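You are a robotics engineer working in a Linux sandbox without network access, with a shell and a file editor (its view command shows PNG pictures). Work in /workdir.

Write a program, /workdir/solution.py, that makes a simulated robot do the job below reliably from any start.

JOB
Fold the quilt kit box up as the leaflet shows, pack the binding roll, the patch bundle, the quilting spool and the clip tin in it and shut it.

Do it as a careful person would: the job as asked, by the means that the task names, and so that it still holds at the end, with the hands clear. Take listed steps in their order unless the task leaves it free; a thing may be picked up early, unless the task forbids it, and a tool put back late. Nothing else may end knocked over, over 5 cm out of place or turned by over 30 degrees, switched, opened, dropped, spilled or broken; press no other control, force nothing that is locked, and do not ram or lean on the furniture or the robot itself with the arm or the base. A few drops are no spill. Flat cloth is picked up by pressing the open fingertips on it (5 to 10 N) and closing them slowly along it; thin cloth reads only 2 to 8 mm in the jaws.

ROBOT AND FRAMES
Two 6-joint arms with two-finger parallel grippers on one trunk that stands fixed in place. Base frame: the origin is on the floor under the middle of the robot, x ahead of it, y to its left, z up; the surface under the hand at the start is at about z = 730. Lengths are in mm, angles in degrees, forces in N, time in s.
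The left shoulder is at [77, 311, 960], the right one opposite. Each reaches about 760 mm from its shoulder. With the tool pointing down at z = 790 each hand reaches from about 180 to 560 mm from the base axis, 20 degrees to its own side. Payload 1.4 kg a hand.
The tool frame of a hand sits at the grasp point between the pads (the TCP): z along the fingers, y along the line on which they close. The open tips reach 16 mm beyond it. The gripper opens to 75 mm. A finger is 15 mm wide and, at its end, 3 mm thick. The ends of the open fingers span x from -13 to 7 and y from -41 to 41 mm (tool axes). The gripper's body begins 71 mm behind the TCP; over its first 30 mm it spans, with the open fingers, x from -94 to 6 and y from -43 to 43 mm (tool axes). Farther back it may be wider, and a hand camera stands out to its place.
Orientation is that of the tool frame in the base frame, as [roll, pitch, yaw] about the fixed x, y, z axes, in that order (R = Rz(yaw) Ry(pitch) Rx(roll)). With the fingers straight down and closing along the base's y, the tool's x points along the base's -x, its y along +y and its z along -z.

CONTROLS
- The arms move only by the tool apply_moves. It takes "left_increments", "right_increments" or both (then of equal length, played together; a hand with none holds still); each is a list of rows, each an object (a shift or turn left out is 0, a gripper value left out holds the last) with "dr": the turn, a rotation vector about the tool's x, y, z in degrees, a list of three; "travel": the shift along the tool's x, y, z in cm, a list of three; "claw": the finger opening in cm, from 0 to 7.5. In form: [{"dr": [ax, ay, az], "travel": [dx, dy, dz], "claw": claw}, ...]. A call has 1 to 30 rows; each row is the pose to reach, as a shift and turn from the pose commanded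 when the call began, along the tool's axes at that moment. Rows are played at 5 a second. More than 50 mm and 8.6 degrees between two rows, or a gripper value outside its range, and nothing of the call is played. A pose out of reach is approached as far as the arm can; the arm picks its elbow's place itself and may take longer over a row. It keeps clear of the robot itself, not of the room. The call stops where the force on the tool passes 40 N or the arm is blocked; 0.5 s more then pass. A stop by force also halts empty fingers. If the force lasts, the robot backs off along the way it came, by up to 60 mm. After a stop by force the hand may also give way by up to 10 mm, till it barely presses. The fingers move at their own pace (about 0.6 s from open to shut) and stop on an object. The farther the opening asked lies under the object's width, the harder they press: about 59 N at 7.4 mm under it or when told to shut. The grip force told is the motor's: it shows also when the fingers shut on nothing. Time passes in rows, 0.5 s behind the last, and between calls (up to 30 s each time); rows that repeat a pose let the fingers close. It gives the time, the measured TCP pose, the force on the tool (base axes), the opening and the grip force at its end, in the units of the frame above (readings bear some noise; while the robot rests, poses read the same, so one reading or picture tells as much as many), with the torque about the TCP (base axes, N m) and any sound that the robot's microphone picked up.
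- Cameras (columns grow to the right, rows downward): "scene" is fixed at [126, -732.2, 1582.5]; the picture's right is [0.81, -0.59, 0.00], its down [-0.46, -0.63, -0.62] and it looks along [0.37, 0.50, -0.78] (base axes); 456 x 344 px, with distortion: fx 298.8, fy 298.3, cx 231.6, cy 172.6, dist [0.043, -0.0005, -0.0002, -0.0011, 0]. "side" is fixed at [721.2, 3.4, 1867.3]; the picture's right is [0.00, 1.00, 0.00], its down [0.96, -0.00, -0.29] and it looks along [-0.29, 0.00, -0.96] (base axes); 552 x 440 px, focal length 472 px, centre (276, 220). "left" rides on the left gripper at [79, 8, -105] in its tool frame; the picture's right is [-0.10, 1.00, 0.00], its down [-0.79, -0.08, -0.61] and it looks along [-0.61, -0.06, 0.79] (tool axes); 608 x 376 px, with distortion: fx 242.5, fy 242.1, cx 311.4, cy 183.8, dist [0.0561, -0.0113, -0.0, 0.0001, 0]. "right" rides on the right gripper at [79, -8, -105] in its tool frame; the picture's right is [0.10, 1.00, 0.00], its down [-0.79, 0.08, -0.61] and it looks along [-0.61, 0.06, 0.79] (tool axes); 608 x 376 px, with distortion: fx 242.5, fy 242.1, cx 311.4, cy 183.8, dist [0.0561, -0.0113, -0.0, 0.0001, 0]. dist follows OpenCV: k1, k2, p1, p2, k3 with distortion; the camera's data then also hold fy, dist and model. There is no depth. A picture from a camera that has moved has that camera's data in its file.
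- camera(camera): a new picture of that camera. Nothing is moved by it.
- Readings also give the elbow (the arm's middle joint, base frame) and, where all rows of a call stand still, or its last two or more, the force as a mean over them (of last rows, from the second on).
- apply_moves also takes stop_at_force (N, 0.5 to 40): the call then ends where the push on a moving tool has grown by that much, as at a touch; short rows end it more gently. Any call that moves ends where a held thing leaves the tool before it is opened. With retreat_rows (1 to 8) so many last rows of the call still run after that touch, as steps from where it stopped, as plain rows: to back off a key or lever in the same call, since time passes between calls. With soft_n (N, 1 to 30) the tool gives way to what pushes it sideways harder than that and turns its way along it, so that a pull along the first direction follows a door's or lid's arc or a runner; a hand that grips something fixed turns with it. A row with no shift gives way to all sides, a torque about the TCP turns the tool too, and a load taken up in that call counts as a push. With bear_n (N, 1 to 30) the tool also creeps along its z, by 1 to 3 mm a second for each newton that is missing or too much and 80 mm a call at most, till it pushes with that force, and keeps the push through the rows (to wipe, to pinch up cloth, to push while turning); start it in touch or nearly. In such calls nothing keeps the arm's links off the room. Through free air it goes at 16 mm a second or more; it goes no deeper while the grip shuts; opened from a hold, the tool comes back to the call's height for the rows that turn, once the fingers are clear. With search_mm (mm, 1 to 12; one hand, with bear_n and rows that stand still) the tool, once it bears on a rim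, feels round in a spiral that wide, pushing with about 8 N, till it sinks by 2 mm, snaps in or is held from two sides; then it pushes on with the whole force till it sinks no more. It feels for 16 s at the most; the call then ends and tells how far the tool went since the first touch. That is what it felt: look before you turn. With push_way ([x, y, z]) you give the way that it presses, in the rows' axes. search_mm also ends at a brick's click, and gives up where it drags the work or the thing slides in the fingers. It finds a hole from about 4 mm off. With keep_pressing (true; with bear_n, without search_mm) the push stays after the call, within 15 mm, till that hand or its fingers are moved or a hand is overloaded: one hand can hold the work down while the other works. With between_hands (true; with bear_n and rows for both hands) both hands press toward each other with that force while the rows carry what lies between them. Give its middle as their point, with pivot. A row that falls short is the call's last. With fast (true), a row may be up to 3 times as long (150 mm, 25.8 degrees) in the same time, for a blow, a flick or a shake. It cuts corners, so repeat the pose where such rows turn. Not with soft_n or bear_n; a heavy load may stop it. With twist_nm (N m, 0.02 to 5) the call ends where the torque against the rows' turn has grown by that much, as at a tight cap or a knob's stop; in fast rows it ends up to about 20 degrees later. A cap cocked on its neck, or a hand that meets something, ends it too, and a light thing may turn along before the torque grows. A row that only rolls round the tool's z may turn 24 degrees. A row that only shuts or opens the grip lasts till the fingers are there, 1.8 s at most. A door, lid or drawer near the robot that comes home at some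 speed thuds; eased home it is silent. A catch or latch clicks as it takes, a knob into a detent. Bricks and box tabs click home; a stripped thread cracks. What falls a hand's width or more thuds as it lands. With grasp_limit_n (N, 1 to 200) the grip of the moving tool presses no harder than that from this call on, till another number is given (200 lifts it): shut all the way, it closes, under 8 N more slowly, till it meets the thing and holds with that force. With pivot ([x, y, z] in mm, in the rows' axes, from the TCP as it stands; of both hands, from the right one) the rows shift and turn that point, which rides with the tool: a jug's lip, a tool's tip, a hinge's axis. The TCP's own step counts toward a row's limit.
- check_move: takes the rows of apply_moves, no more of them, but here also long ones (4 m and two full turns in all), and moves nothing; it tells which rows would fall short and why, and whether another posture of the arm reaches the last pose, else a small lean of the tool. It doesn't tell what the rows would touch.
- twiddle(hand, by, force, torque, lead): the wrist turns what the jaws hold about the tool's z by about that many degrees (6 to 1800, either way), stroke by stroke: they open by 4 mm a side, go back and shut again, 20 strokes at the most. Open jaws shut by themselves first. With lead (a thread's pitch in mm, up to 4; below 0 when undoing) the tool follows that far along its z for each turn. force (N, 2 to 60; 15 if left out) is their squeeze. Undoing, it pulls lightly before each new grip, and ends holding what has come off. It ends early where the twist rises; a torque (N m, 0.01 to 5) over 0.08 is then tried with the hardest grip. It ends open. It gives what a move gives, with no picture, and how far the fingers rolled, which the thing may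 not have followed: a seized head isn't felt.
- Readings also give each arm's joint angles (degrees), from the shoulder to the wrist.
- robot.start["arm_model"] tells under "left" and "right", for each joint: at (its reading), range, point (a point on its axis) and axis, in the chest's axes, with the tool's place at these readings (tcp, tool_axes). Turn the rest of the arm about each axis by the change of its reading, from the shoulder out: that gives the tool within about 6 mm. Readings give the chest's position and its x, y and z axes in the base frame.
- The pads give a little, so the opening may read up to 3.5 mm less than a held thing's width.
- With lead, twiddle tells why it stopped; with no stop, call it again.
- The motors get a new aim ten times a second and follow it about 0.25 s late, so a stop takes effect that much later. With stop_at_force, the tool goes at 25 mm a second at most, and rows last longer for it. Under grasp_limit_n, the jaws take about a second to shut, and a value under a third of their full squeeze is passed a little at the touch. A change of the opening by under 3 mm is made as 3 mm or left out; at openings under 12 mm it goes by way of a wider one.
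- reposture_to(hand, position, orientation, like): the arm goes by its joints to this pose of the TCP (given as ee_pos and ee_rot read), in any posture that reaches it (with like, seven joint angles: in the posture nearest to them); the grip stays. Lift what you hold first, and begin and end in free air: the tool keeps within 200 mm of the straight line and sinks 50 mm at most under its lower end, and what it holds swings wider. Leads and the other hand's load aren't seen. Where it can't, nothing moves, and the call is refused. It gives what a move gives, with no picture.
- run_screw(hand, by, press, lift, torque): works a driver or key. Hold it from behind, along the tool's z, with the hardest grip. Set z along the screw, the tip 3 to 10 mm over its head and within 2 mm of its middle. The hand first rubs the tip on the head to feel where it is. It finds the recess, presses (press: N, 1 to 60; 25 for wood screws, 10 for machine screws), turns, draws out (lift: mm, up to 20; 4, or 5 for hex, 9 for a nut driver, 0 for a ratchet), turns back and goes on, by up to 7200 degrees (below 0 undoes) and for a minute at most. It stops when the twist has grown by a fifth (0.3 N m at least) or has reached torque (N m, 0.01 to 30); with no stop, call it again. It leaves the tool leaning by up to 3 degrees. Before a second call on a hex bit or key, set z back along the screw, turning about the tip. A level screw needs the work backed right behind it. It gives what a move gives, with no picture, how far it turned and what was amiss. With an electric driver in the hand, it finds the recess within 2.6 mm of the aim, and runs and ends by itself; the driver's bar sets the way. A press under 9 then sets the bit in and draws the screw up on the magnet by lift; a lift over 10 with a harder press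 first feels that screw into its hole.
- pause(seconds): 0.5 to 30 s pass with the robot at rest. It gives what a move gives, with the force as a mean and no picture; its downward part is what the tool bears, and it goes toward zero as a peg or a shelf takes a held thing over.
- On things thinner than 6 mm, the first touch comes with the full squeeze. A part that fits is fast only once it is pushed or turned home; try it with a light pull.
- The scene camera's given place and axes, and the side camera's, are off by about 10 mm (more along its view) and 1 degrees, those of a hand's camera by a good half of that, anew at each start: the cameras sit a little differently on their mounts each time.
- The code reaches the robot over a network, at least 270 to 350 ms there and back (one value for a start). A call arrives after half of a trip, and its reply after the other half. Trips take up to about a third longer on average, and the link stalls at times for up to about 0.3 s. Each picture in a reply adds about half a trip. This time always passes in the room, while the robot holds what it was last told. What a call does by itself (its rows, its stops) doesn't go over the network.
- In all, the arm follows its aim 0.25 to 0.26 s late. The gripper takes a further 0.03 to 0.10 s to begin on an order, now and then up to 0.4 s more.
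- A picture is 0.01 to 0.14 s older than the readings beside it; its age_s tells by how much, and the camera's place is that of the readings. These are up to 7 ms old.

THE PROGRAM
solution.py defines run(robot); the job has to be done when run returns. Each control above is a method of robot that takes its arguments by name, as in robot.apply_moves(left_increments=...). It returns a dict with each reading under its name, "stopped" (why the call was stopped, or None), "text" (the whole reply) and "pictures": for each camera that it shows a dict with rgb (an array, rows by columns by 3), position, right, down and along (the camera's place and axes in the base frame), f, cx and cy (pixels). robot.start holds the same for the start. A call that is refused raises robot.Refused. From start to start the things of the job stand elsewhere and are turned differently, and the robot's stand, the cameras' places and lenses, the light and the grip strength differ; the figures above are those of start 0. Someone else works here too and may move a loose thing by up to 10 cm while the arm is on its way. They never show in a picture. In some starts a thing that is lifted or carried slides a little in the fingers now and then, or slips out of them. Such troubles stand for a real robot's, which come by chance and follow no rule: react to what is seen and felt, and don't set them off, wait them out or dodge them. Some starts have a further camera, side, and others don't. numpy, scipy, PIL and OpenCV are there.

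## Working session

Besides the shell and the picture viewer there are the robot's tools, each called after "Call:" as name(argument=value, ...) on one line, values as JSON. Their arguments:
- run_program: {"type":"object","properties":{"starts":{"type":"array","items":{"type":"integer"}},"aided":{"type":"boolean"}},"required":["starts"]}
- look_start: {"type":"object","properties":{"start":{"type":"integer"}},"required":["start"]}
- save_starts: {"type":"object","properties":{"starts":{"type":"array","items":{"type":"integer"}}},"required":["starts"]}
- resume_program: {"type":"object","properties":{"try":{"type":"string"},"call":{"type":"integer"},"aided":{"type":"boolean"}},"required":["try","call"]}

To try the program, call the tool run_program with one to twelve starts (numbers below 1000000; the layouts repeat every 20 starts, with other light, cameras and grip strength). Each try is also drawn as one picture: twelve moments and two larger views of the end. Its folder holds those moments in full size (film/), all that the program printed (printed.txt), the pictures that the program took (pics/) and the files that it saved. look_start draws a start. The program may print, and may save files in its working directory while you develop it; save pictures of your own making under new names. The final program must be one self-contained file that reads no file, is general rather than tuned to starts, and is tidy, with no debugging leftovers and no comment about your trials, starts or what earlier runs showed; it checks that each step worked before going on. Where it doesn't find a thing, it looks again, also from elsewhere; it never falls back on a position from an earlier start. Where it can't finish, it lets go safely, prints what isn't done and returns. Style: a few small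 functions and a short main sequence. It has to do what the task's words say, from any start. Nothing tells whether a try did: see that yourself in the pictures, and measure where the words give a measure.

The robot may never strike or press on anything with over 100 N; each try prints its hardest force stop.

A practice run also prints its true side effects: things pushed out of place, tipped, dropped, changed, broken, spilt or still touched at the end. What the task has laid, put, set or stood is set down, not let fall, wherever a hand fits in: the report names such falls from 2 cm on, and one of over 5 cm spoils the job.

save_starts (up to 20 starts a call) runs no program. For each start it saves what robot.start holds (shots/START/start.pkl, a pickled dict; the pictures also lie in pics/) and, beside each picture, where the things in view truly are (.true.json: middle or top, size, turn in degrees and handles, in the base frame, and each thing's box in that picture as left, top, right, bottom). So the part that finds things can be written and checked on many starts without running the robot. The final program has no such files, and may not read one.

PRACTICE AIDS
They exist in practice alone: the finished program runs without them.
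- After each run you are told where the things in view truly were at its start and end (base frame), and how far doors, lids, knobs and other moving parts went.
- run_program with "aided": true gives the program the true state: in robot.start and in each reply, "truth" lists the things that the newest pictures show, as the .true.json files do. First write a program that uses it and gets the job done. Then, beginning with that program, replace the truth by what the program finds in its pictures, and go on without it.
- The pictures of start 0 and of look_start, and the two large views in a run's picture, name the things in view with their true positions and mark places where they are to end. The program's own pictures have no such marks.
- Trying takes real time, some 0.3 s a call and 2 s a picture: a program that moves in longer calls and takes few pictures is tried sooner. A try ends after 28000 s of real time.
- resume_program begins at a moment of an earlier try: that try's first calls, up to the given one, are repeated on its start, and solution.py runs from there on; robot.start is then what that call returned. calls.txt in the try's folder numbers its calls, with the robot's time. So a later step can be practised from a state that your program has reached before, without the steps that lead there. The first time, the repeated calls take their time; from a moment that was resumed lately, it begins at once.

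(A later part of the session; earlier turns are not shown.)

```bash
cd /workdir && ls && wc -l src/* && cat mk.sh rs.sh q.sh r.sh
```

```text
__pycache__
an1.py
an2.py
an3.py
an4.py
an5.py
an6.py
avg.png
bodyfit.py
clear.py
e.py
e2.py
ed.py
fin.py
final_125.py
kin.py
lay.py
lg.py
lg2.py
lg3.py
lib0.py
lib1.py
m.jpg
m.png
m1.txt
m2.png
m_shut.txt
main.txt
mk.sh
mont.py
mv.py
off.py
p.sh
peek.txt
pics
q.sh
r.sh
rect.py
rect2.py
rl.sh
rs.sh
runs
shots
solution.py
src
start0
t.py
t2.py
t3.py
tk.py
top.py
truthlib.py
vis0.py
  110 src/a_kin.py
  221 src/b_arm.py
   80 src/c_box.py
  117 src/c_eye.py
   77 src/c_things.py
  105 src/c_world.py
  209 src/d_fold.py
  192 src/e_walls.py
  217 src/f_lid.py
  173 src/g_pack.py
  141 src/h_main.py
   85 src/x_dev.py
 1727 total
#!/bin/bash
# ./mk.sh [checkpoint.pkl] < main
cd /workdir; (cat src/[a-x]_*.py; if [ -n "$1" ]; then echo "BLOB='$(base64 -w0 $1)'"; else echo "BLOB=None"; fi; cat) > solution.py; python3 -m py_compile solution.py
#!/bin/bash
# rs.sh first last ckname run... : one build that resumes any of the runs (picks the checkpoint by arm pose)
cd /workdir; f=$1; l=$2; ck=$3; shift 3
python3 - "$ck" "$@" <<'P' > /tmp/blobs.txt
import sys,base64
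print('BLOBS=',[base64.b64encode(open(f'runs/{r}/ck_{sys.argv[1]}.pkl','rb').read()).decode() for r in sys.argv[2:]])
P
(cat /tmp/blobs.txt; cat <<P
run0=run
def run(robot):
    global BLOB
    q=np.r_[np.delete(robot.start['right_joint angles'],2),np.delete(robot.start['left_joint angles'],2)]
    BLOB=min(BLOBS,key=lambda b:norm(np.concatenate([a[1] for a in pickle.loads(base64.b64decode(b))['arms']])-q))
    print('blob',BLOBS.index(BLOB));run0(robot)
def main(w): steps(w,$f,$l)
P
) | ./mk.sh
#!/bin/bash
# q.sh N : summary of the last N runs ; q.sh run from to [width]: calls from..to of that run
cd /workdir
if [ $# -le 1 ]; then for d in $(ls -d runs/* | tail -${1:-1}); do echo "== $d $(grep MARK $d/out.txt | cut -d' ' -f3 | tr '\n' ' ')"; grep 'DONE' $d/out.txt | tail -1; grep 'FAILED\|^!\|REACH' $d/out.txt | grep -v click | sed -e 's/  */ /g; s/\[ /[/g' | cut -c1-170 | tail -5; tail -3 $d/printed.txt | grep -v FAILED | cut -c1-200; done
else sed -e 's/  */ /g; s/\[ /[/g; s/front ear/fe/g; s/back ear/be/g; s/\. / /g; s/\.\]/]/g' runs/$1/out.txt | awk -v a=$2 -v b=$3 '{ if ($1 ~ /^[0-9]+$/) n=$1; else if ($1=="want") n+=1; if (n>=a && n<=b) print }' | cut -c1-${4:-150}; fi
#!/bin/bash
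# r.sh run from to [width]: like q.sh but without forces / opening
./q.sh $1 $2 $3 400 | sed -e 's/ w 0.0 g [0-9]*//; s/\.[0-9]\([] ]\)/\1/g; s/; the commanded pose.*//' | cut -c1-${4:-140}
```

```bash
cd /workdir && cat src/a_kin.py src/b_arm.py
```

```text
"""Folds the quilt kit box up, packs the four things in it and shuts it.

Lengths are in mm, angles in degrees and forces in N.
"""
import re
from contextlib import suppress

import cv2
import numpy as np
from scipy.linalg import block_diag
from scipy.optimize import least_squares
from scipy.spatial.transform import Rotation

# ---- The arms ----

A = np.array
X, Y, Z = np.eye(3)
TABLE = 730.0
TIP = A([0, 0, 17.0])  # the fingers' ends, from the TCP
WRIST = A([44, 0, 166.3])  # the TCP, from the wrist
DOWN = np.diag([-1.0, 1, -1])
SIGN = {'right': 1, 'left': -1}
LOW = A([-148, -88, 2, -88, 2, -118.0])
HIGH = A([173, 118, 175, 88, 178, 118.0])
STIFF = A([1.4, 1.4, 1.4, 0.22, 0.2, 0.2])  # N m for each degree that a motor trails its command
FLEX = A([0, 0, 0.11, 0.44, 0.44, 0.44])  # degrees of sag for each N m, which the readings don't show


def sin(a):
    return np.sin(np.radians(a))


def cos(a):
    return np.cos(np.radians(a))


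def atan(y, x):
    return np.degrees(np.arctan2(y, x))


def norm(v):
    return np.linalg.norm(v, axis=-1)


def rot(v):
    """Rotation matrix of a rotation vector in degrees."""
    return cv2.Rodrigues(np.radians(A(v, float)))[0]


def unrot(R):
    return np.degrees(Rotation.from_matrix(R).as_rotvec())


def heading(a):
    return A([cos(a), sin(a), 0])


def tool(yaw, tilt=0, toward=None):
    """Tool pointing down and turned by yaw, its tip then swung by tilt toward a heading."""
    toward = yaw if toward is None else toward
    return rot(-tilt * heading(toward + 90)) @ rot(yaw * Z) @ DOWN


def between(R0, R1, k):
    """Tool axes part of the way from R0 to R1, turning so that the wrist never passes its back side."""
    parts = []
    for R in (R0, R1):
        tilt = np.cross(-Z, R[:, 2])
        tilt *= atan(norm(tilt), -R[2, 2]) / max(norm(tilt), 1e-9)
        parts.append(np.r_[tilt, atan(*(rot(-tilt) @ R @ DOWN)[1::-1, 0])])
    v = parts[0] + (parts[1] - parts[0]) * k
    return rot(v[:3]) @ rot(v[3] * Z) @ DOWN


def shoulder(side):
    return A([60, -300.0 * SIGN[side], 960])


def chain(side, q):
    """Joint origins, joint axes, TCP and tool axes of an arm."""
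    s, base = SIGN[side], shoulder(side)
    R = rot(s * q[0] * Z)
    p1 = base + 20 * R[:, 0]
    p2 = p1 + R @ rot(q[1] * Y) @ [0, 0, 264]
    p3 = p2 + R @ rot((q[1] + q[2]) * Y) @ [-60, 0, 245]
    R4 = R @ rot((q[1] + q[2] + q[3]) * Y)
    wrist = p3 + 74 * R4[:, 2]
    T = R4 @ rot(s * (q[4] - 90) * X) @ rot(s * q[5] * Z)
    axes = A([s * Z, R[:, 1], R[:, 1], R[:, 1], s * R4[:, 0], s * T[:, 2]])
    return A([base, p1, p2, p3, wrist, wrist]), axes, wrist + T @ WRIST, T


def forward(side, q):
    return chain(side, q)[2:]


def inverse(side, p, T):
    """Joint angles for a TCP pose, and the least room left to full stretch or a joint's end."""
    s, w = SIGN[side], p - T @ WRIST - shoulder(side)
    a = atan(w[1], w[0])
    M = rot(-a * Z) @ T
    pitch = atan(M[0, 2], M[2, 2]) % 360
    r, h = np.hypot(w[0], w[1]) - 20 - 74 * sin(pitch), w[2] - 74 * cos(pitch)
    d, upper, fore = np.hypot(r, h), 264, np.hypot(60, 245)
    bend = np.degrees(np.arccos(np.clip((d * d - upper ** 2 - fore ** 2) / (2 * upper * fore), -1, 1)))
    q2 = atan(r, h) - atan(fore * sin(bend), upper + fore * cos(bend))
    q3 = bend + atan(60, 245)
    q5 = 90 - s * np.degrees(np.arcsin(np.clip(M[1, 2], -1, 1)))
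    q = A([s * a, q2, q3, pitch - q2 - q3, q5, s * atan(M[1, 0], M[1, 1])])
    return q, min(upper + fore - d, (q - LOW).min(), (HIGH - q).min())


def gravity(side, q):
    """Torques that the arm's own weight puts on its joints."""
    points, axes, _, T = chain(side, q)
    masses = ((1, 1.5, points[1:3].mean(0)), (2, 1.0, points[2:4].mean(0)), (3, 0.8, points[4]),
              (5, 0.8, points[4] + T @ [10, 0, 70]))
    return sum(-9.8e-3 * kg * np.cross(axes, at - points)[:, 2] * (np.arange(6) <= link) for link, kg, at in masses)


def drag(side, q):
    """How far friction lets each joint trail its command: rising (row 0) and falling (row 1)."""
    g2, g3 = abs(gravity(side, q)[1:3])
    return A([[0.3, 0.3 + 0.09 * g2, 0.1 + 0.15 * g3, 0.7, 0.8, 0.75],
              [0.3, 0.45 + 0.11 * g2, 0.15 + 0.2 * g3, 0.8, 0.8, 0.75]])


class Arm:
    """One arm, commanded by its joints so that friction, sag under a push and its errors are allowed for.

    The errors: six joint offsets, the shift and lean of its foot, the shift and turn of its camera.
    """

    def __init__(self, robot, side):
        self.robot, self.side, self.other = robot, side, None
        self.error, self.gain, self.clicks = np.zeros(17), np.ones((2, 6)), 0
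        self.read(robot.start)
        self.halt(self.q)
        self.restart()

    def read(self, reply):
        """Take in a reply. The joint readings are refined by the finer reading of the pose."""
        side = self.side
        self.reply, self.opening = reply, reply[side + '_opening']
        self.squeeze = reply[side + '_gripper_force']
        self.clicks += str(reply.get('heard')).count('click')
        q = np.delete(A(reply[side + '_joint angles']), 2)
        points, axes, p, R = chain(side, q)
        seen = Rotation.from_euler('xyz', reply[side + '_ee_rot'], degrees=True).as_matrix()
        J = np.r_[np.radians(np.cross(axes, p - points)).T, axes.T, np.eye(6)]
        error = np.r_[reply[side + '_ee_pos'] - p, unrot(seen @ R.T), np.zeros(6)]
        self.q = q + np.linalg.lstsq(J, error, rcond=None)[0]

    def halt(self, cmd):
        """Forget the last move: the arm stands under this command, without a load."""
        self.cmd, self.goal, self.lead, self.push = cmd, self.q, np.zeros(6), np.zeros(3)

    def restart(self):
        """Make the place where the arm stands its commanded one."""
        q, (p, R) = self.q, forward(self.side, self.q)
        angles = Rotation.from_matrix(R).as_euler('xyz', degrees=True)
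        with suppress(self.robot.Refused):
            self.read(self.robot.reposture_to(hand=self.side, position=p.tolist(), orientation=angles.tolist(),
                                              like=np.insert(q, 2, 0).tolist()))
            self.halt(q)

    def place(self, q, at, error):
        p, R = forward(self.side, q + error[:6] + FLEX * gravity(self.side, q))
        foot, lean = shoulder(self.side), rot([*error[9:11], 0])
        return foot + error[6:9] + lean @ (p + R @ at - foot), lean @ R

    def pose(self, at=TIP, error=None):
        """Where a point of the tool is, and the tool's axes."""
        return self.place(self.q - 0.07 * (self.cmd - self.q), at, self.error if error is None else error)

    def aim(self, at=TIP):
        """Where a point of the tool was last sent, and the tool's axes."""
        return self.place(self.goal, at, self.error)

    def solve(self, p, R, at=TIP):
        """Joint readings that bring a point of the tool to a place, and the room left to the joints' ends."""
        foot, lean = shoulder(self.side), rot([*self.error[9:11], 0])
        q = inverse(self.side, foot + (p - R @ at - foot - self.error[6:9]) @ lean, lean.T @ R)
        return q[0] - self.error[:6] - FLEX * gravity(self.side, q[0]), q[1]

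    def lag(self, q, lead):
        """How far the joints trail when they move in the directions of lead."""
        d = drag(self.side, q) * self.gain
        return lead * np.where(lead > 0, d[0], d[1])

    def learn(self, moved):
        """Update the friction of the joints that have just moved through free air."""
        d = drag(self.side, self.q)
        for j in np.flatnonzero(moved):
            k = int(self.lead[j] < 0)
            seen = (self.cmd[j] - self.q[j]) * np.sign(self.lead[j]) / d[k, j]
            self.gain[k, j] += 0.5 * (np.clip(seen, 0.4, 1.8) - self.gain[k, j])

    def increments(self, rows):
        """Rows of joint commands and openings, in the form that the robot takes."""
        (p0, R0), steps = forward(self.side, self.cmd), []
        for cmd, claw in rows:
            p, R = forward(self.side, cmd)
            steps.append({'dr': unrot(R0.T @ R).tolist(), 'travel': (R0.T @ (p - p0) / 10).tolist()})
            if claw is not None:
                steps[-1]['claw'] = float(np.clip(claw, 0, 75)) / 10
        return {self.side + '_increments': steps}

    def short_steps(self, rows):
        """The rows, with more between them where a step would be too long."""
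        steps, last = [], self.cmd
        for cmd, claw in rows:
            (p0, R0), (p1, R1) = forward(self.side, last), forward(self.side, cmd)
            n = int(max(norm(p1 - p0) / 46, norm(unrot(R0.T @ R1)) / 7.8, abs(cmd - last).max() / 14)) + 1
            steps += [(last + (cmd - last) * (i + 1) / n, claw) for i in range(n)]
            last = cmd
        return steps

    def play(self, cmds, claws, **options):
        """Play joint commands, one or more rows each. False if the robot cut them short."""
        rows = self.short_steps(zip(cmds, claws))
        while rows:
            self.read(self.robot.apply_moves(**self.increments(rows[:30]), **options))
            note(self, rows[:30][-1][0])
            stop = re.search(r'stopped in row (\d+)', self.reply['text'])
            short = re.search(r'out of reach.*?row (\d+):.*?short by ([\d.]+) mm and ([\d.]+)', self.reply['text'])
            if stop and self.other:
                self.other.carry_on(self.reply)
            if stop and 'held thing' in self.reply['text']:
                self.cmd = self.q
                rows = self.short_steps(rows[int(stop[1]) - 1:])
            elif self.reply['stopped']:
                self.halt(self.q)
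                return False
            elif short:
                before, after = ([self.cmd] + [cmd for cmd, _ in rows])[int(short[1]) - 1:][:2]
                (p0, R0), (p, R) = forward(self.side, before), forward(self.side, after)
                left = (float(short[2]) + 3 * float(short[3])) / (norm(p - p0) + 3 * norm(unrot(R0.T @ R)) + 0.01)
                self.halt(after + (before - after) * min(left, 1))
                return False
            else:
                self.cmd, rows = rows[:30][-1][0], rows[30:]
        return True

    def carry_on(self, reply):
        """A stop of the other arm eases this one, too. Take its load up again."""
        cmd = self.cmd
        self.read({**reply, 'heard': None})
        self.cmd = self.q
        if norm(self.push) > 2:
            self.play([*np.linspace(self.q, cmd, 7)[1:], cmd], [None] * 7)
            state(self, 'carry on')

    def plan(self, stops, at, claw=None, step=30, turn=6):
        """Joint commands and openings that lead a point of the tool through stops (place, axes, force, opening).

        A stop may leave out the force. With an opening, the fingers follow it and 'at' is a function of it.
        """
        width = self.opening
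        point = at if callable(at) else lambda w: at
        (p0, R0), f0 = self.aim(point(width)), self.push
        run, cmds, claws = np.zeros(6), [], []
        for p1, R1, *rest in stops:
            f1 = rest[0] + np.zeros(3) if rest else np.zeros(3)
            w1 = rest[1] if len(rest) > 1 else width
            swing = 2 * norm(unrot(R0.T @ between(R0, R1, 0.5)))
            n = int(max(norm(p1 - p0) / step, swing / turn, norm(f1 - f0) / 4, abs(w1 - width) / 8) - 0.01) + 1
            for k in np.arange(1, n + 1) / n:
                p, w = p0 + (p1 - p0) * k, width + (w1 - width) * k
                q = self.solve(p, between(R0, R1, k), point(w))[0]
                points, axes = chain(self.side, q + self.error[:6])[:2]
                torque = np.cross(axes, p - points) @ (f0 + (f1 - f0) * k) / 1000
                d = q - self.goal
                run = np.where(run * d > 0, run + d, d)
                self.lead, self.goal = np.clip(self.lead + d / 0.15, -1, 1), q
                cmds.append(np.clip(q + 0.93 * self.lag(q, self.lead) + torque / STIFF, LOW + 0.5, HIGH - 0.5))
                claws.append(w if len(rest) > 1 else claw)
            p0, R0, f0, width = p1, R1, f1, w1
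        self.push = f0
        return cmds, claws, run

    def move(self, *stops, at=TIP, claw=None, step=30, turn=6, hold=1, free=False, **options):
        """Lead a point of the tool through stops (see plan); free says that it touches nothing. False if cut short."""
        (cmds, claws, run), start = self.plan(stops, at, claw, step, turn), self.q
        done = self.play(cmds + cmds[-1:] * hold, claws + claws[-1:] * hold, **options)
        if done and free:
            self.learn((abs(run) > 0.6) & (abs(self.q - start) > 0.2) & (abs(self.lead) > 0.9))
        return done

    def feel(self, at, most):
        """Take what a point of the tool has fallen short by as a change of the load on it. Gives that way."""
        at = at(self.opening) if callable(at) else at
        here = self.pose(at)[0]
        points, axes = chain(self.side, self.q + self.error[:6])[:2]
        J, short = np.cross(axes, here - points), self.aim(at)[0] - here
        push = self.push + 0.7 * np.linalg.solve(np.radians(J.T) @ (J / STIFF[:, None]) / 1000 + 0.3 * np.eye(3), short)
        self.push = push * min(1, most / max(norm(push), 1))
        return short

    def bear(self, p, R, *opening, at=TIP, most=12, more=0, **options):
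        """Go to a stop against a load."""
        self.move((p, R, self.push + more, *opening), at=at, **options)
        return self.feel(at, most)

    def settle(self, within=1.0):
        """In free air, work off what friction has left of the last move."""
        for _ in range(3):
            (p, R), (p1, R1) = self.pose(), self.aim()
            if norm(p - p1) < within and norm(unrot(R.T @ R1)) < within:
                return
            error, start = self.goal - self.q, self.q
            way, off = np.sign(error), abs(error) > [0.05, 0.06, 0.06, 0.12, 0.15, 0.3]
            lag = abs(self.lag(self.goal, way))
            lead = np.maximum(0.8 * lag, np.minimum((self.cmd - self.q) * way, 1.5 * lag) - 0.25 * abs(error))
            cmd, self.lead = np.where(off, self.goal + way * lead, self.cmd), np.where(off, way, self.lead)
            self.play([(self.cmd + cmd) / 2, cmd, cmd], [None] * 3)
            self.learn(off & ((self.q - start) * way > 0.12))

    def reaches(self, *stops, at=TIP):
        """Whether the robot lets a point of the tool go through these stops."""
        rows = [(self.solve(p, R, at)[0], None) for p, R in stops]
        return 'would fall short' not in self.robot.check_move(**self.increments(rows))['text']

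    def grip(self, width, force=200):
        self.play([self.cmd] * 2, [width] * 2, grasp_limit_n=float(force))

    def wait(self, seconds):
        self.read(self.robot.pause(seconds=seconds))

    def picture(self):
        return Picture(self.robot.camera(camera=self.side)['pictures'][self.side], *forward(self.side, self.q))
```

```bash
cd /workdir && cat src/c_box.py src/c_eye.py src/c_things.py src/c_world.py
```

```text
# ---- Seeing the box ----

# The blank lying flat, y toward its front wall: each panel's parent, a point of its crease, its outward way.
CARD = 3.0
CREASES = {'front': ('base', 84.2 * Y, Y), 'top': ('front', 134.2 * Y, Y), 'inner': ('top', 140.9 * Y, Y),
           'back': ('base', -84.2 * Y, -Y), 'lid': ('back', -134.3 * Y, -Y), 'tuck': ('lid', -291.5 * Y, -Y)}
SHAPES = {'base': [(93.5, -84.2), (93.5, 84.2)], 'front': [(94, 84.2), (94, 134.2)],
          'top': [(91.3, 134.2), (91.3, 140.9)], 'inner': [(90.9, 140.9), (87.7, 187.8)],
          'back': [(93.5, -134.3), (93.5, -84.2)], 'lid': [(88.9, -291.5), (88.9, -134.3)],
          'tuck': [(73.2, -334.5), (85.2, -291.5)]}
SHAPES = {name: A(half + [(-x, y) for x, y in half[::-1]]) for name, half in SHAPES.items()}
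for mark, sign in (('-', -1), ('+', 1)):
    CREASES['side' + mark] = ('base', 93.5 * sign * X, sign * X)
    CREASES['front ear' + mark] = ('side' + mark, A([118 * sign, 80.8, 0]), Y)
    CREASES['back ear' + mark] = ('side' + mark, A([118 * sign, -80.8, 0]), -Y)
    CREASES['wing' + mark] = ('lid', A([88.9 * sign, -230, 0]), sign * X)
    for name, shape in {'side': [(93.5, -80.8), (144, -80.8), (144, 80.8), (93.5, 80.8)],
                        'front ear': [(96.7, 80.8), (142.5, 80.8), (142, 120), (131.7, 139.5), (96.7, 139.5)],
                        'back ear': [(96.7, -140.3), (132.3, -140.3), (142, -120.8), (142.5, -80.8), (96.7, -80.8)],
                        'wing': [(88.9, -288.7), (131.5, -272.5), (131.5, -187.7), (115, -159.7), (103, -148),
                                 (88.9, -142)]}.items():
        SHAPES[name + mark] = A(shape)[::sign] * [sign, 1]


def rim(shape, gap=7):
    """Points along a panel's outline, each with the outline's direction."""
    points = []
    for a, b in zip(shape, np.roll(shape, -1, 0)):
        n = int(norm(b - a) / gap)
        points += [[*(a + (b - a) * (i + 0.5) / n), 0, *((b - a) / norm(b - a)), 0] for i in range(n)]
    return A(points)


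RIMS = {name: rim(shape) for name, shape in SHAPES.items()}
RIMS['inner'][:, 1] += 3.5 * (RIMS['inner'][:, 1] > 187) * (abs(abs(RIMS['inner'][:, 0]) - 51.5) < 16.5)


class Box:
    """Place of the box and the angles of its creases."""

    def __init__(self, centre, yaw, angles=np.zeros(len(CREASES))):
        self.centre, self.yaw, self.angle = A([centre[0], centre[1], TABLE]), yaw, dict(zip(CREASES, angles))

    def way(self, v):
        return rot(self.yaw * Z) @ v

    def __call__(self, x, y, z):
        return self.centre + self.way([x, y, z])

    def frames(self, **angles):
        """For each panel, the rotation and shift that take the flat blank's middle plane into the room."""
        frames = {'base': (rot(self.yaw * Z), self.centre + CARD / 2 * Z)}
        for name, (parent, point, out) in CREASES.items():
            (R, p), fold = frames[parent], rot(A([out[1], -out[0], 0]) * angles.get(name, self.angle[name]))
            frames[name] = R @ fold, p + R @ (point - fold @ point)
        return frames

    def rims(self, eye):
        """The panels' outlines as an eye sees them, and steps along them that keep the card on the left."""
        points, steps = [], []
        for name, (R, p) in self.frames().items():
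            face = np.sign((eye - p) @ R[:, 2])
            middle, step = p + RIMS[name][:, :3] @ R.T, RIMS[name][:, 3:] @ R.T
            raised = np.clip((middle[:, 2] - TABLE - 4) / 16, 0, 1)
            cut_shows = raised * (((eye - middle) * np.cross(step, R[:, 2])).sum(1) > 0)
            points.append(middle + np.outer(0.5 - cut_shows, face * CARD * R[:, 2]))
            steps.append(face * step)
        return np.vstack(points), np.vstack(steps)

    def covers(self, eye, points):
        """Which lines of sight from an eye through these points meet a panel."""
        met = np.zeros(len(points), bool)
        for name, (R, p) in self.frames().items():
            e, rays, shape = (eye - p) @ R, (points - eye) @ R, SHAPES[name]
            k = (np.sign(e[2]) * CARD / 2 - e[2]) / (rays[:, 2] + 1e-9)
            d, edge = (e + k[:, None] * rays)[:, None, :2] - shape, np.roll(shape, -1, 0) - shape
            met |= (edge[:, 0] * d[..., 1] > edge[:, 1] * d[..., 0]).all(1) & (k > 0)
        return met


def green(rgb):
    r, g, b = np.moveaxis(rgb, -1, 0)
    return (g > 1.16 * r) & (g > 1.04 * b) & (g > 20)


class Picture:
    """A hand camera's picture without distortion, colour cast or gloom, and how it is said to sit on its tool."""

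    def __init__(self, data, p, R):
        self.focal, self.middle = A([data['f'], data.get('fy', data['f'])]), A([data['cx'], data['cy']]) - 0.5
        K = np.c_[np.diag([*self.focal, 1])[:, :2], [*self.middle, 1]]
        self.rgb = cv2.undistort(np.asarray(data['rgb'], np.uint8), K, A(data.get('dist', [0.0] * 5))).astype('f4')
        gripper = cv2.blur(self.rgb[330:355, 150:470], (7, 7)) + 1
        self.rgb /= np.median(gripper / gripper.mean(2, keepdims=True), (0, 1))
        table = np.median(np.r_[self.rgb[green(self.rgb), 1], 78])
        self.rgb *= np.clip(min(78 / table, 62 / np.median(gripper)), 1, 2)
        self.axes = Rotation.from_matrix(R.T @ np.c_[data['right'], data['down'], data['along']]).as_matrix()
        self.lens = (A(data['position']) - p) @ R

    def pixels(self, points, eye, axes):
        v = (points - eye) @ axes
        return v[..., :2] / np.maximum(v[..., 2:], 1) * self.focal + self.middle

    def colours(self, pixels):
        return cv2.remap(self.rgb, pixels.astype('f4'), None, cv2.INTER_LINEAR)

    def kinds(self, pixels):
        """1 where pixels show card, -1 where they show the table."""
        rgb = self.colours(pixels)
        r, g, b = np.moveaxis(rgb, -1, 0)
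        return 1 * ((abs(g - r) < 0.1 * r) & (b > 0.8 * r) & (r > 80)) - green(rgb)

    def edges(self, pixels, normals, reach):
        """How far along its normal from each pixel the card ends, and whether it does within reach."""
        s = np.arange(-reach - 4, reach + 4.1, 0.5)
        line = self.colours(pixels[:, None] + normals[:, None] * s[:, None])
        red, inner, outer, s = line[..., 0], line[:, :-16], line[:, 16:], s[8:-8]
        drop = red[:, 6:-10] - red[:, 10:-6]
        fits = (abs(inner[..., 1] / (inner[..., 0] + 1) - 1) < 0.12) & (inner[..., 2] > 0.78 * inner[..., 0])
        fits &= (drop > 0.2 * inner[..., 0]) & (inner[..., 0] > 60) & (outer[..., 1] > 0)
        if reach > 3:
            fits &= (outer[..., 1] * inner[..., 0] > 1.15 * outer[..., 0] * inner[..., 1])
        score = drop * fits * (1 - 0.4 * abs(s) / reach)
        best, rows = score.argmax(1), np.arange(len(pixels))
        near = np.clip(best[:, None] + np.arange(-3, 4), 0, len(s) - 1)
        weight = drop[rows[:, None], near].clip(0.01) ** 2
        return (weight * s[near]).sum(1) / weight.sum(1), (score[rows, best] > 0) & (abs(s[best]) < reach)

    def outline(self, box, eye, axes, gap):
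        """The box's rim points with no card just beyond them: their numbers, pixels and outward normals."""
        points, steps = box.rims(eye)
        pixels = self.pixels(points, eye, axes)
        along = self.pixels(points + steps, eye, axes) - pixels
        normals = along[:, ::-1] * [-1, 1] / (norm(along)[:, None] + 1e-9)
        free = ((points - eye) @ axes[:, 2] > 40) & (abs(pixels - self.middle) < self.middle).all(1)
        free &= ~box.covers(eye, points + normals @ axes[:, :2].T * gap)
        return np.flatnonzero(free), pixels[free], normals[free]

    def agreement(self, box, eye, axes):
        """How many outline points the picture bears out, how many lack their card, and how many have more."""
        _, pixels, normals = self.outline(box, eye, axes, 8)
        if not len(pixels):
            return 0, 0, 0
        inside, outside = self.kinds(pixels[:, None] + normals[:, None] * A([[-3], [3]])).T
        return ((inside > 0) & (outside < 0)).sum(), (inside < 0).sum(), (outside > 0).sum()

    def search(self, box, eye, axes, turns):
        """The place and turn, out of all on the table, at which the box's outline covers most card."""
        corner, cell = box.centre[:2] - 520, 4
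        grid = np.dstack([*np.mgrid[:260, :260] * cell + corner[:, None, None], np.full((260, 260), TABLE + CARD)])
        seen = self.kinds(self.pixels(grid, eye, axes)).astype('f4')
        best = -np.inf, None
        for turn in turns:
            shape = np.zeros((200, 200), 'u1')
            for name, (R, p) in Box(box.centre, box.yaw + turn, list(box.angle.values())).frames().items():
                points = p + np.c_[SHAPES[name], SHAPES[name][:, 0] * 0] @ R.T
                points += (points - eye) * (points[:, 2:] - TABLE - CARD) / (eye[2] - points[:, 2:])
                cv2.fillPoly(shape, [np.round((points - box.centre)[:, 1::-1] / cell + 100).astype('i4')], 1)
            wide = cv2.dilate(shape, np.ones((9, 9), 'u1'))
            band = wide - cv2.erode(shape, np.ones((9, 9), 'u1'))
            score = cv2.matchTemplate(np.pad(seen, 25), (2.0 * shape - 1).astype('f4') * band, cv2.TM_CCORR)
            at = A(np.unravel_index(score.argmax(), score.shape))
            best = max(best, (score.max(), [*(corner + (at + 75) * cell), box.yaw + turn]))
        return best[1]

    def fingertip(self, pixel):
        """The end of the dark finger that points up near a pixel, where it shows against the card."""
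        u, v = np.round(pixel).astype(int)
        red = self.rgb[v - 45:v + 45, u - 40:u + 41, 0]
        finger = np.percentile(red[-8:], 10)
        mask = (red < 1.45 * finger + 8).astype('u1')
        count, labels, stats, _ = cv2.connectedComponentsWithStats(mask, connectivity=4)
        label = np.bincount(labels[-1], minlength=count + 1)[1:].argmax() + 1
        top = stats[min(label, count - 1), cv2.CC_STAT_TOP]
        columns = np.flatnonzero(labels[top] == label)
        if not (6 < top < 75 and 0 < len(columns) < 7 and 8 < columns.mean() < 72):
            return None
        left = int(columns.mean()) - 7
        patch = red[top - 5:top + 6, left:left + 16]
        ground = np.median(patch[:3])
        if patch[:3].min() < max(0.85 * ground, 2.2 * finger) or patch[:, [0, -1]].min() < 0.75 * ground:
            return None
        dark = ((ground - patch) / (ground - finger)).clip(0, 1)
        dark[dark < 0.15] = 0
        if not dark[4:9].any():
            return None
        middle = dark[4:9].sum(0) @ np.arange(16) / dark[4:9].sum()
        height = dark[:, int(middle):int(middle) + 2].max(1).sum()
        return A([u - 40 + left + middle, v - 45 + top + 5.5 - height])

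    def fingertips(self, opening):
        """The ends of the wide open fingers in the tool's frame, each with its pixel."""
        ends = [A([5.6, way * 39.6, 16]) for way in (-1, 1) if opening > 74.4]
        pairs = [(end, self.fingertip(self.pixels(end, self.lens, self.axes))) for end in ends]
        return [pair for pair in pairs if pair[1] is not None]


# ---- Seeing the things ----

# Colours as log(red / green), log(blue / green).
HUES = {'spool': (0.24, -0.8), 'roll': (0.55, 0), 'bundle': (-0.22, 0.24), 'tin': (-0.54, -0.26),
        'board': (0.19, -0.32), 'table': (-0.24, -0.13), 'grey': (0, -0.02)}
# Width, length, height, corner radius, and the heights between which the colour shows.
SIZES = {'spool': (28, 28, 34, 14, (3, 21)), 'roll': (48, 48, 30, 24, (1, 30)),
         'bundle': (52, 53, 21, 2, (3, 21)), 'tin': (43, 61, 19, 7, (13, 19))}
BOARD = 8.0
WAYS = A([heading(a) for a in np.arange(7.5, 360, 15)])


class Thing:
    """One of the things to pack: the middle of its foot, and its turn."""

    def __init__(self, name, foot, yaw):
        self.name, self.foot, self.yaw = name, foot, yaw
        self.width, self.length, self.height, self.corner, self.band = SIZES[name]
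        self.middle = foot + self.height / 2 * Z

    def outline(self):
        core = A([self.width / 2 - self.corner, self.length / 2 - self.corner, 0])
        return self.foot + (np.sign(WAYS) * core + WAYS * self.corner) @ rot(self.yaw * Z).T

    def coloured(self, eye):
        """Points that span what an eye sees of its colour. The spool's wooden end hides the far half of the thread."""
        points = self.outline()
        if self.name == 'spool':
            way = heading(atan(*(eye - self.foot)[1::-1]))
            points = points - np.minimum((points - self.foot) @ way, 0)[:, None] * way
        return np.vstack([points + z * Z for z in self.band])


class Scene:
    """A picture sorted by colour, and where it was taken from."""

    def __init__(self, picture, eye, axes):
        self.picture, self.eye, self.axes = picture, eye, axes
        light = np.log(cv2.GaussianBlur(picture.rgb, (0, 0), 0.8) + 2)
        self.hues = norm((light[..., ::2] - light[..., 1:2])[:, :, None] - A(list(HUES.values()))).argmin(2)

    def patch(self, hue, z):
        """The pixels of a colour, and the places at a height over the work area that they show."""
        mask = cv2.morphologyEx((self.hues == list(HUES).index(hue)).astype('u1'), cv2.MORPH_OPEN, np.ones((3, 3)))
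        pixels = np.argwhere(mask)[:, ::-1]
        rays = np.c_[(pixels - self.picture.middle) / self.picture.focal, np.ones(len(pixels))] @ self.axes.T
        places = self.eye + rays * (z - self.eye[2]) / np.minimum(rays[:, 2:], -1e-3)
        near = (abs(places[:, :2] - [450, 100]) < [290, 380]).all(1)
        return pixels[near], places[near]

    def find(self, name):
        """The thing of that name and how far its outline misses the picture, or None."""
        pixels, places = self.patch(name, TABLE + BOARD + np.mean(SIZES[name][4]))
        if len(pixels) < 40:
            return None
        middle = max(places[::len(places) // 40], key=lambda p: (norm(places - p) < 35).sum())
        for _ in range(3):
            own = norm(places - middle) < SIZES[name][1]
            middle = places[own].mean(0)
        if own.sum() < 40:
            return None
        wood = (norm(self.patch('board', TABLE + BOARD)[1] - middle) < 60).sum()
        on_board = wood > (2 if name == 'spool' else 0.6) * own.sum()
        spans = (pixels[own] @ WAYS[:, :2].T).max(0) + 1.8

        def thing(v):
            return Thing(name, A([v[0], v[1], TABLE + BOARD * on_board]), v[2])

        def misses(v):
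            drawn = self.picture.pixels(thing(v).coloured(self.eye), self.eye, self.axes)
            return ((drawn @ WAYS[:, :2].T).max(0) - spans) * norm(middle - self.eye) / self.picture.focal[0]

        best = min((least_squares(misses, [*middle[:2], yaw], loss='soft_l1', max_nfev=20) for yaw in (5, 50, 95, 140)),
                   key=lambda fit: fit.cost)
        return thing(best.x), abs(best.fun).mean()


ARM_DOUBT = A([0.6, 0.8, 0.6, 2.2, 1.5, 2.5, 8, 4, 4, 0.2, 0.5, 5, 4, 7, 0.4, 0.4, 0.4])
SHAKE = A([0.7, 0.7, 0.7, 0.12, 0.12, 0.12])
PARTS = {'right': slice(17, 34), 'left': slice(34, 51)}


def box_of(x):
    return Box(x[:2], x[2], x[3:17])


class World:
    """One running estimate x, with covariance P, of the box's place, its creases' angles and both arms' errors."""

    def __init__(self, robot):
        self.robot, self.right, self.left = robot, Arm(robot, 'right'), Arm(robot, 'left')
        self.right.other, self.left.other = self.left, self.right
        self.x = np.r_[420.0, -190, -12, np.zeros(48)]
        self.P = np.diag(np.r_[100, 100, 30, np.full(14, 0.1), ARM_DOUBT, ARM_DOUBT] ** 2)

    @property
    def box(self):
        return box_of(self.x)

    def clicks(self):
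        return self.left.clicks + self.right.clicks

    def expect(self, crease, angle, doubt=10):
        i = 3 + list(CREASES).index(crease)
        self.x[i], self.P[i], self.P[:, i] = angle, 0, 0
        self.P[i, i] = doubt ** 2

    def loosen(self, mm=8, to=None):
        """Allow for the box having slid, or having been led to a new place."""
        self.P[:3, :3] += np.diag([mm, mm, mm / 4]) ** 2
        if to:
            self.x[:3] = *to.centre[:2], to.yaw

    def camera(self, arm, picture, x):
        """Place and axes of a hand's camera by an estimate, which may end in a shift and turn of this one picture."""
        error = x[PARTS[arm.side]]
        eye, R = arm.pose(picture.lens + error[11:14], error)
        shake = x[51:] if len(x) > 51 else np.zeros(6)
        return eye + shake[:3], rot(shake[3:]) @ R @ rot(error[14:]) @ picture.axes

    def fit(self, arm, picture, start, P, reaches):
        """The estimate that best joins what was known with the edges and fingertips in a picture."""
        prior, tips = np.r_[start, np.zeros(6)], picture.fingertips(arm.opening)
        x, known = prior, np.linalg.inv(block_diag(P, np.diag(SHAKE ** 2)))
        for reach in reaches:
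            eye, axes = self.camera(arm, picture, x)
            index, pixels, normals = picture.outline(box_of(x), eye, axes, 8 if reach > 3 else 1.5)
            if len(index) < 20:
                return None
            shift, found = picture.edges(pixels, normals, reach)
            index, edges, normals = index[found], (pixels + shift[:, None] * normals)[found], normals[found]

            def misses(x):
                error = x[PARTS[arm.side]]
                mount = picture.lens + error[11:14], rot(error[14:]) @ picture.axes
                off = picture.pixels(box_of(x).rims(eye)[0][index], *self.camera(arm, picture, x)) - edges
                return np.concatenate([(off * normals).sum(1), *(picture.pixels(p, *mount) - uv for p, uv in tips)])

            miss, J, scale = misses(x), np.zeros((len(edges) + 2 * len(tips), 57)), max(reach / 4, 0.8)
            for i in np.r_[:17, PARTS[arm.side], 51:57]:
                J[:, i] = (misses(x + 0.01 * np.eye(57)[i]) - miss) / 0.01
            step, weight = np.zeros(57), np.full(len(miss), 0.3 / scale ** 2)
            for _ in range(6):
                information = known + J.T * weight @ J
                step = np.linalg.solve(information, known @ (prior - x) - J.T * weight @ miss)
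                weight = 1 / (scale ** 2 + (miss + J @ step) ** 2)
            x = x + step
        counts = picture.agreement(box_of(x), *self.camera(arm, picture, x))
        return x[:51], np.linalg.inv(information)[:51, :51], counts

    def suppose(self, arm, picture, angles, anew):
        """The fit that begins at these crease angles and, if anew, wherever the box is found on the table."""
        x, P = self.x.copy(), self.P.copy()
        x[3:17] = list({**self.box.angle, **angles}.values())
        if anew:
            x[:3] = picture.search(box_of(x), *self.camera(arm, picture, x), range(-48, 49, 4))
            P[:3, :3] += np.diag([40, 40, 10]) ** 2
        fit = self.fit(arm, picture, x, P, (36, 20, 10, 5, 3, 3))
        possible = fit and all(angle > -25 or 'ear' in name for name, angle in zip(CREASES, fit[0][3:17]))
        return fit if possible else (x, P, (0, 0, 999))

    def look(self, arm, anew=False, guesses=()):
        """Bring the estimate up to date with a picture from a hand. False where it doesn't show the box.

        A guess, which gives other angles for some creases, is taken where it fits clearly better.
        """
        picture, taken = arm.picture(), {}
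        best = self.suppose(arm, picture, taken, anew)
        for guess in guesses:
            fit = self.suppose(arm, picture, {**taken, **guess}, anew)
            print('DBG', np.subtract(fit[2], best[2]) @ [1, -2, -1], end=' ')
            if np.subtract(fit[2], best[2]) @ [1, -2, -1] > 6:
                best, taken = fit, {**taken, **guess}
        x, P, (borne, denied, _) = best
        seen(self, arm, picture, (x, P, borne, denied))
        if borne < (60 if anew else 10) or denied > 0.2 * borne:
            return False
        self.x, self.P = x, P
        self.right.error, self.left.error = x[PARTS['right']], x[PARTS['left']]
        return True
```

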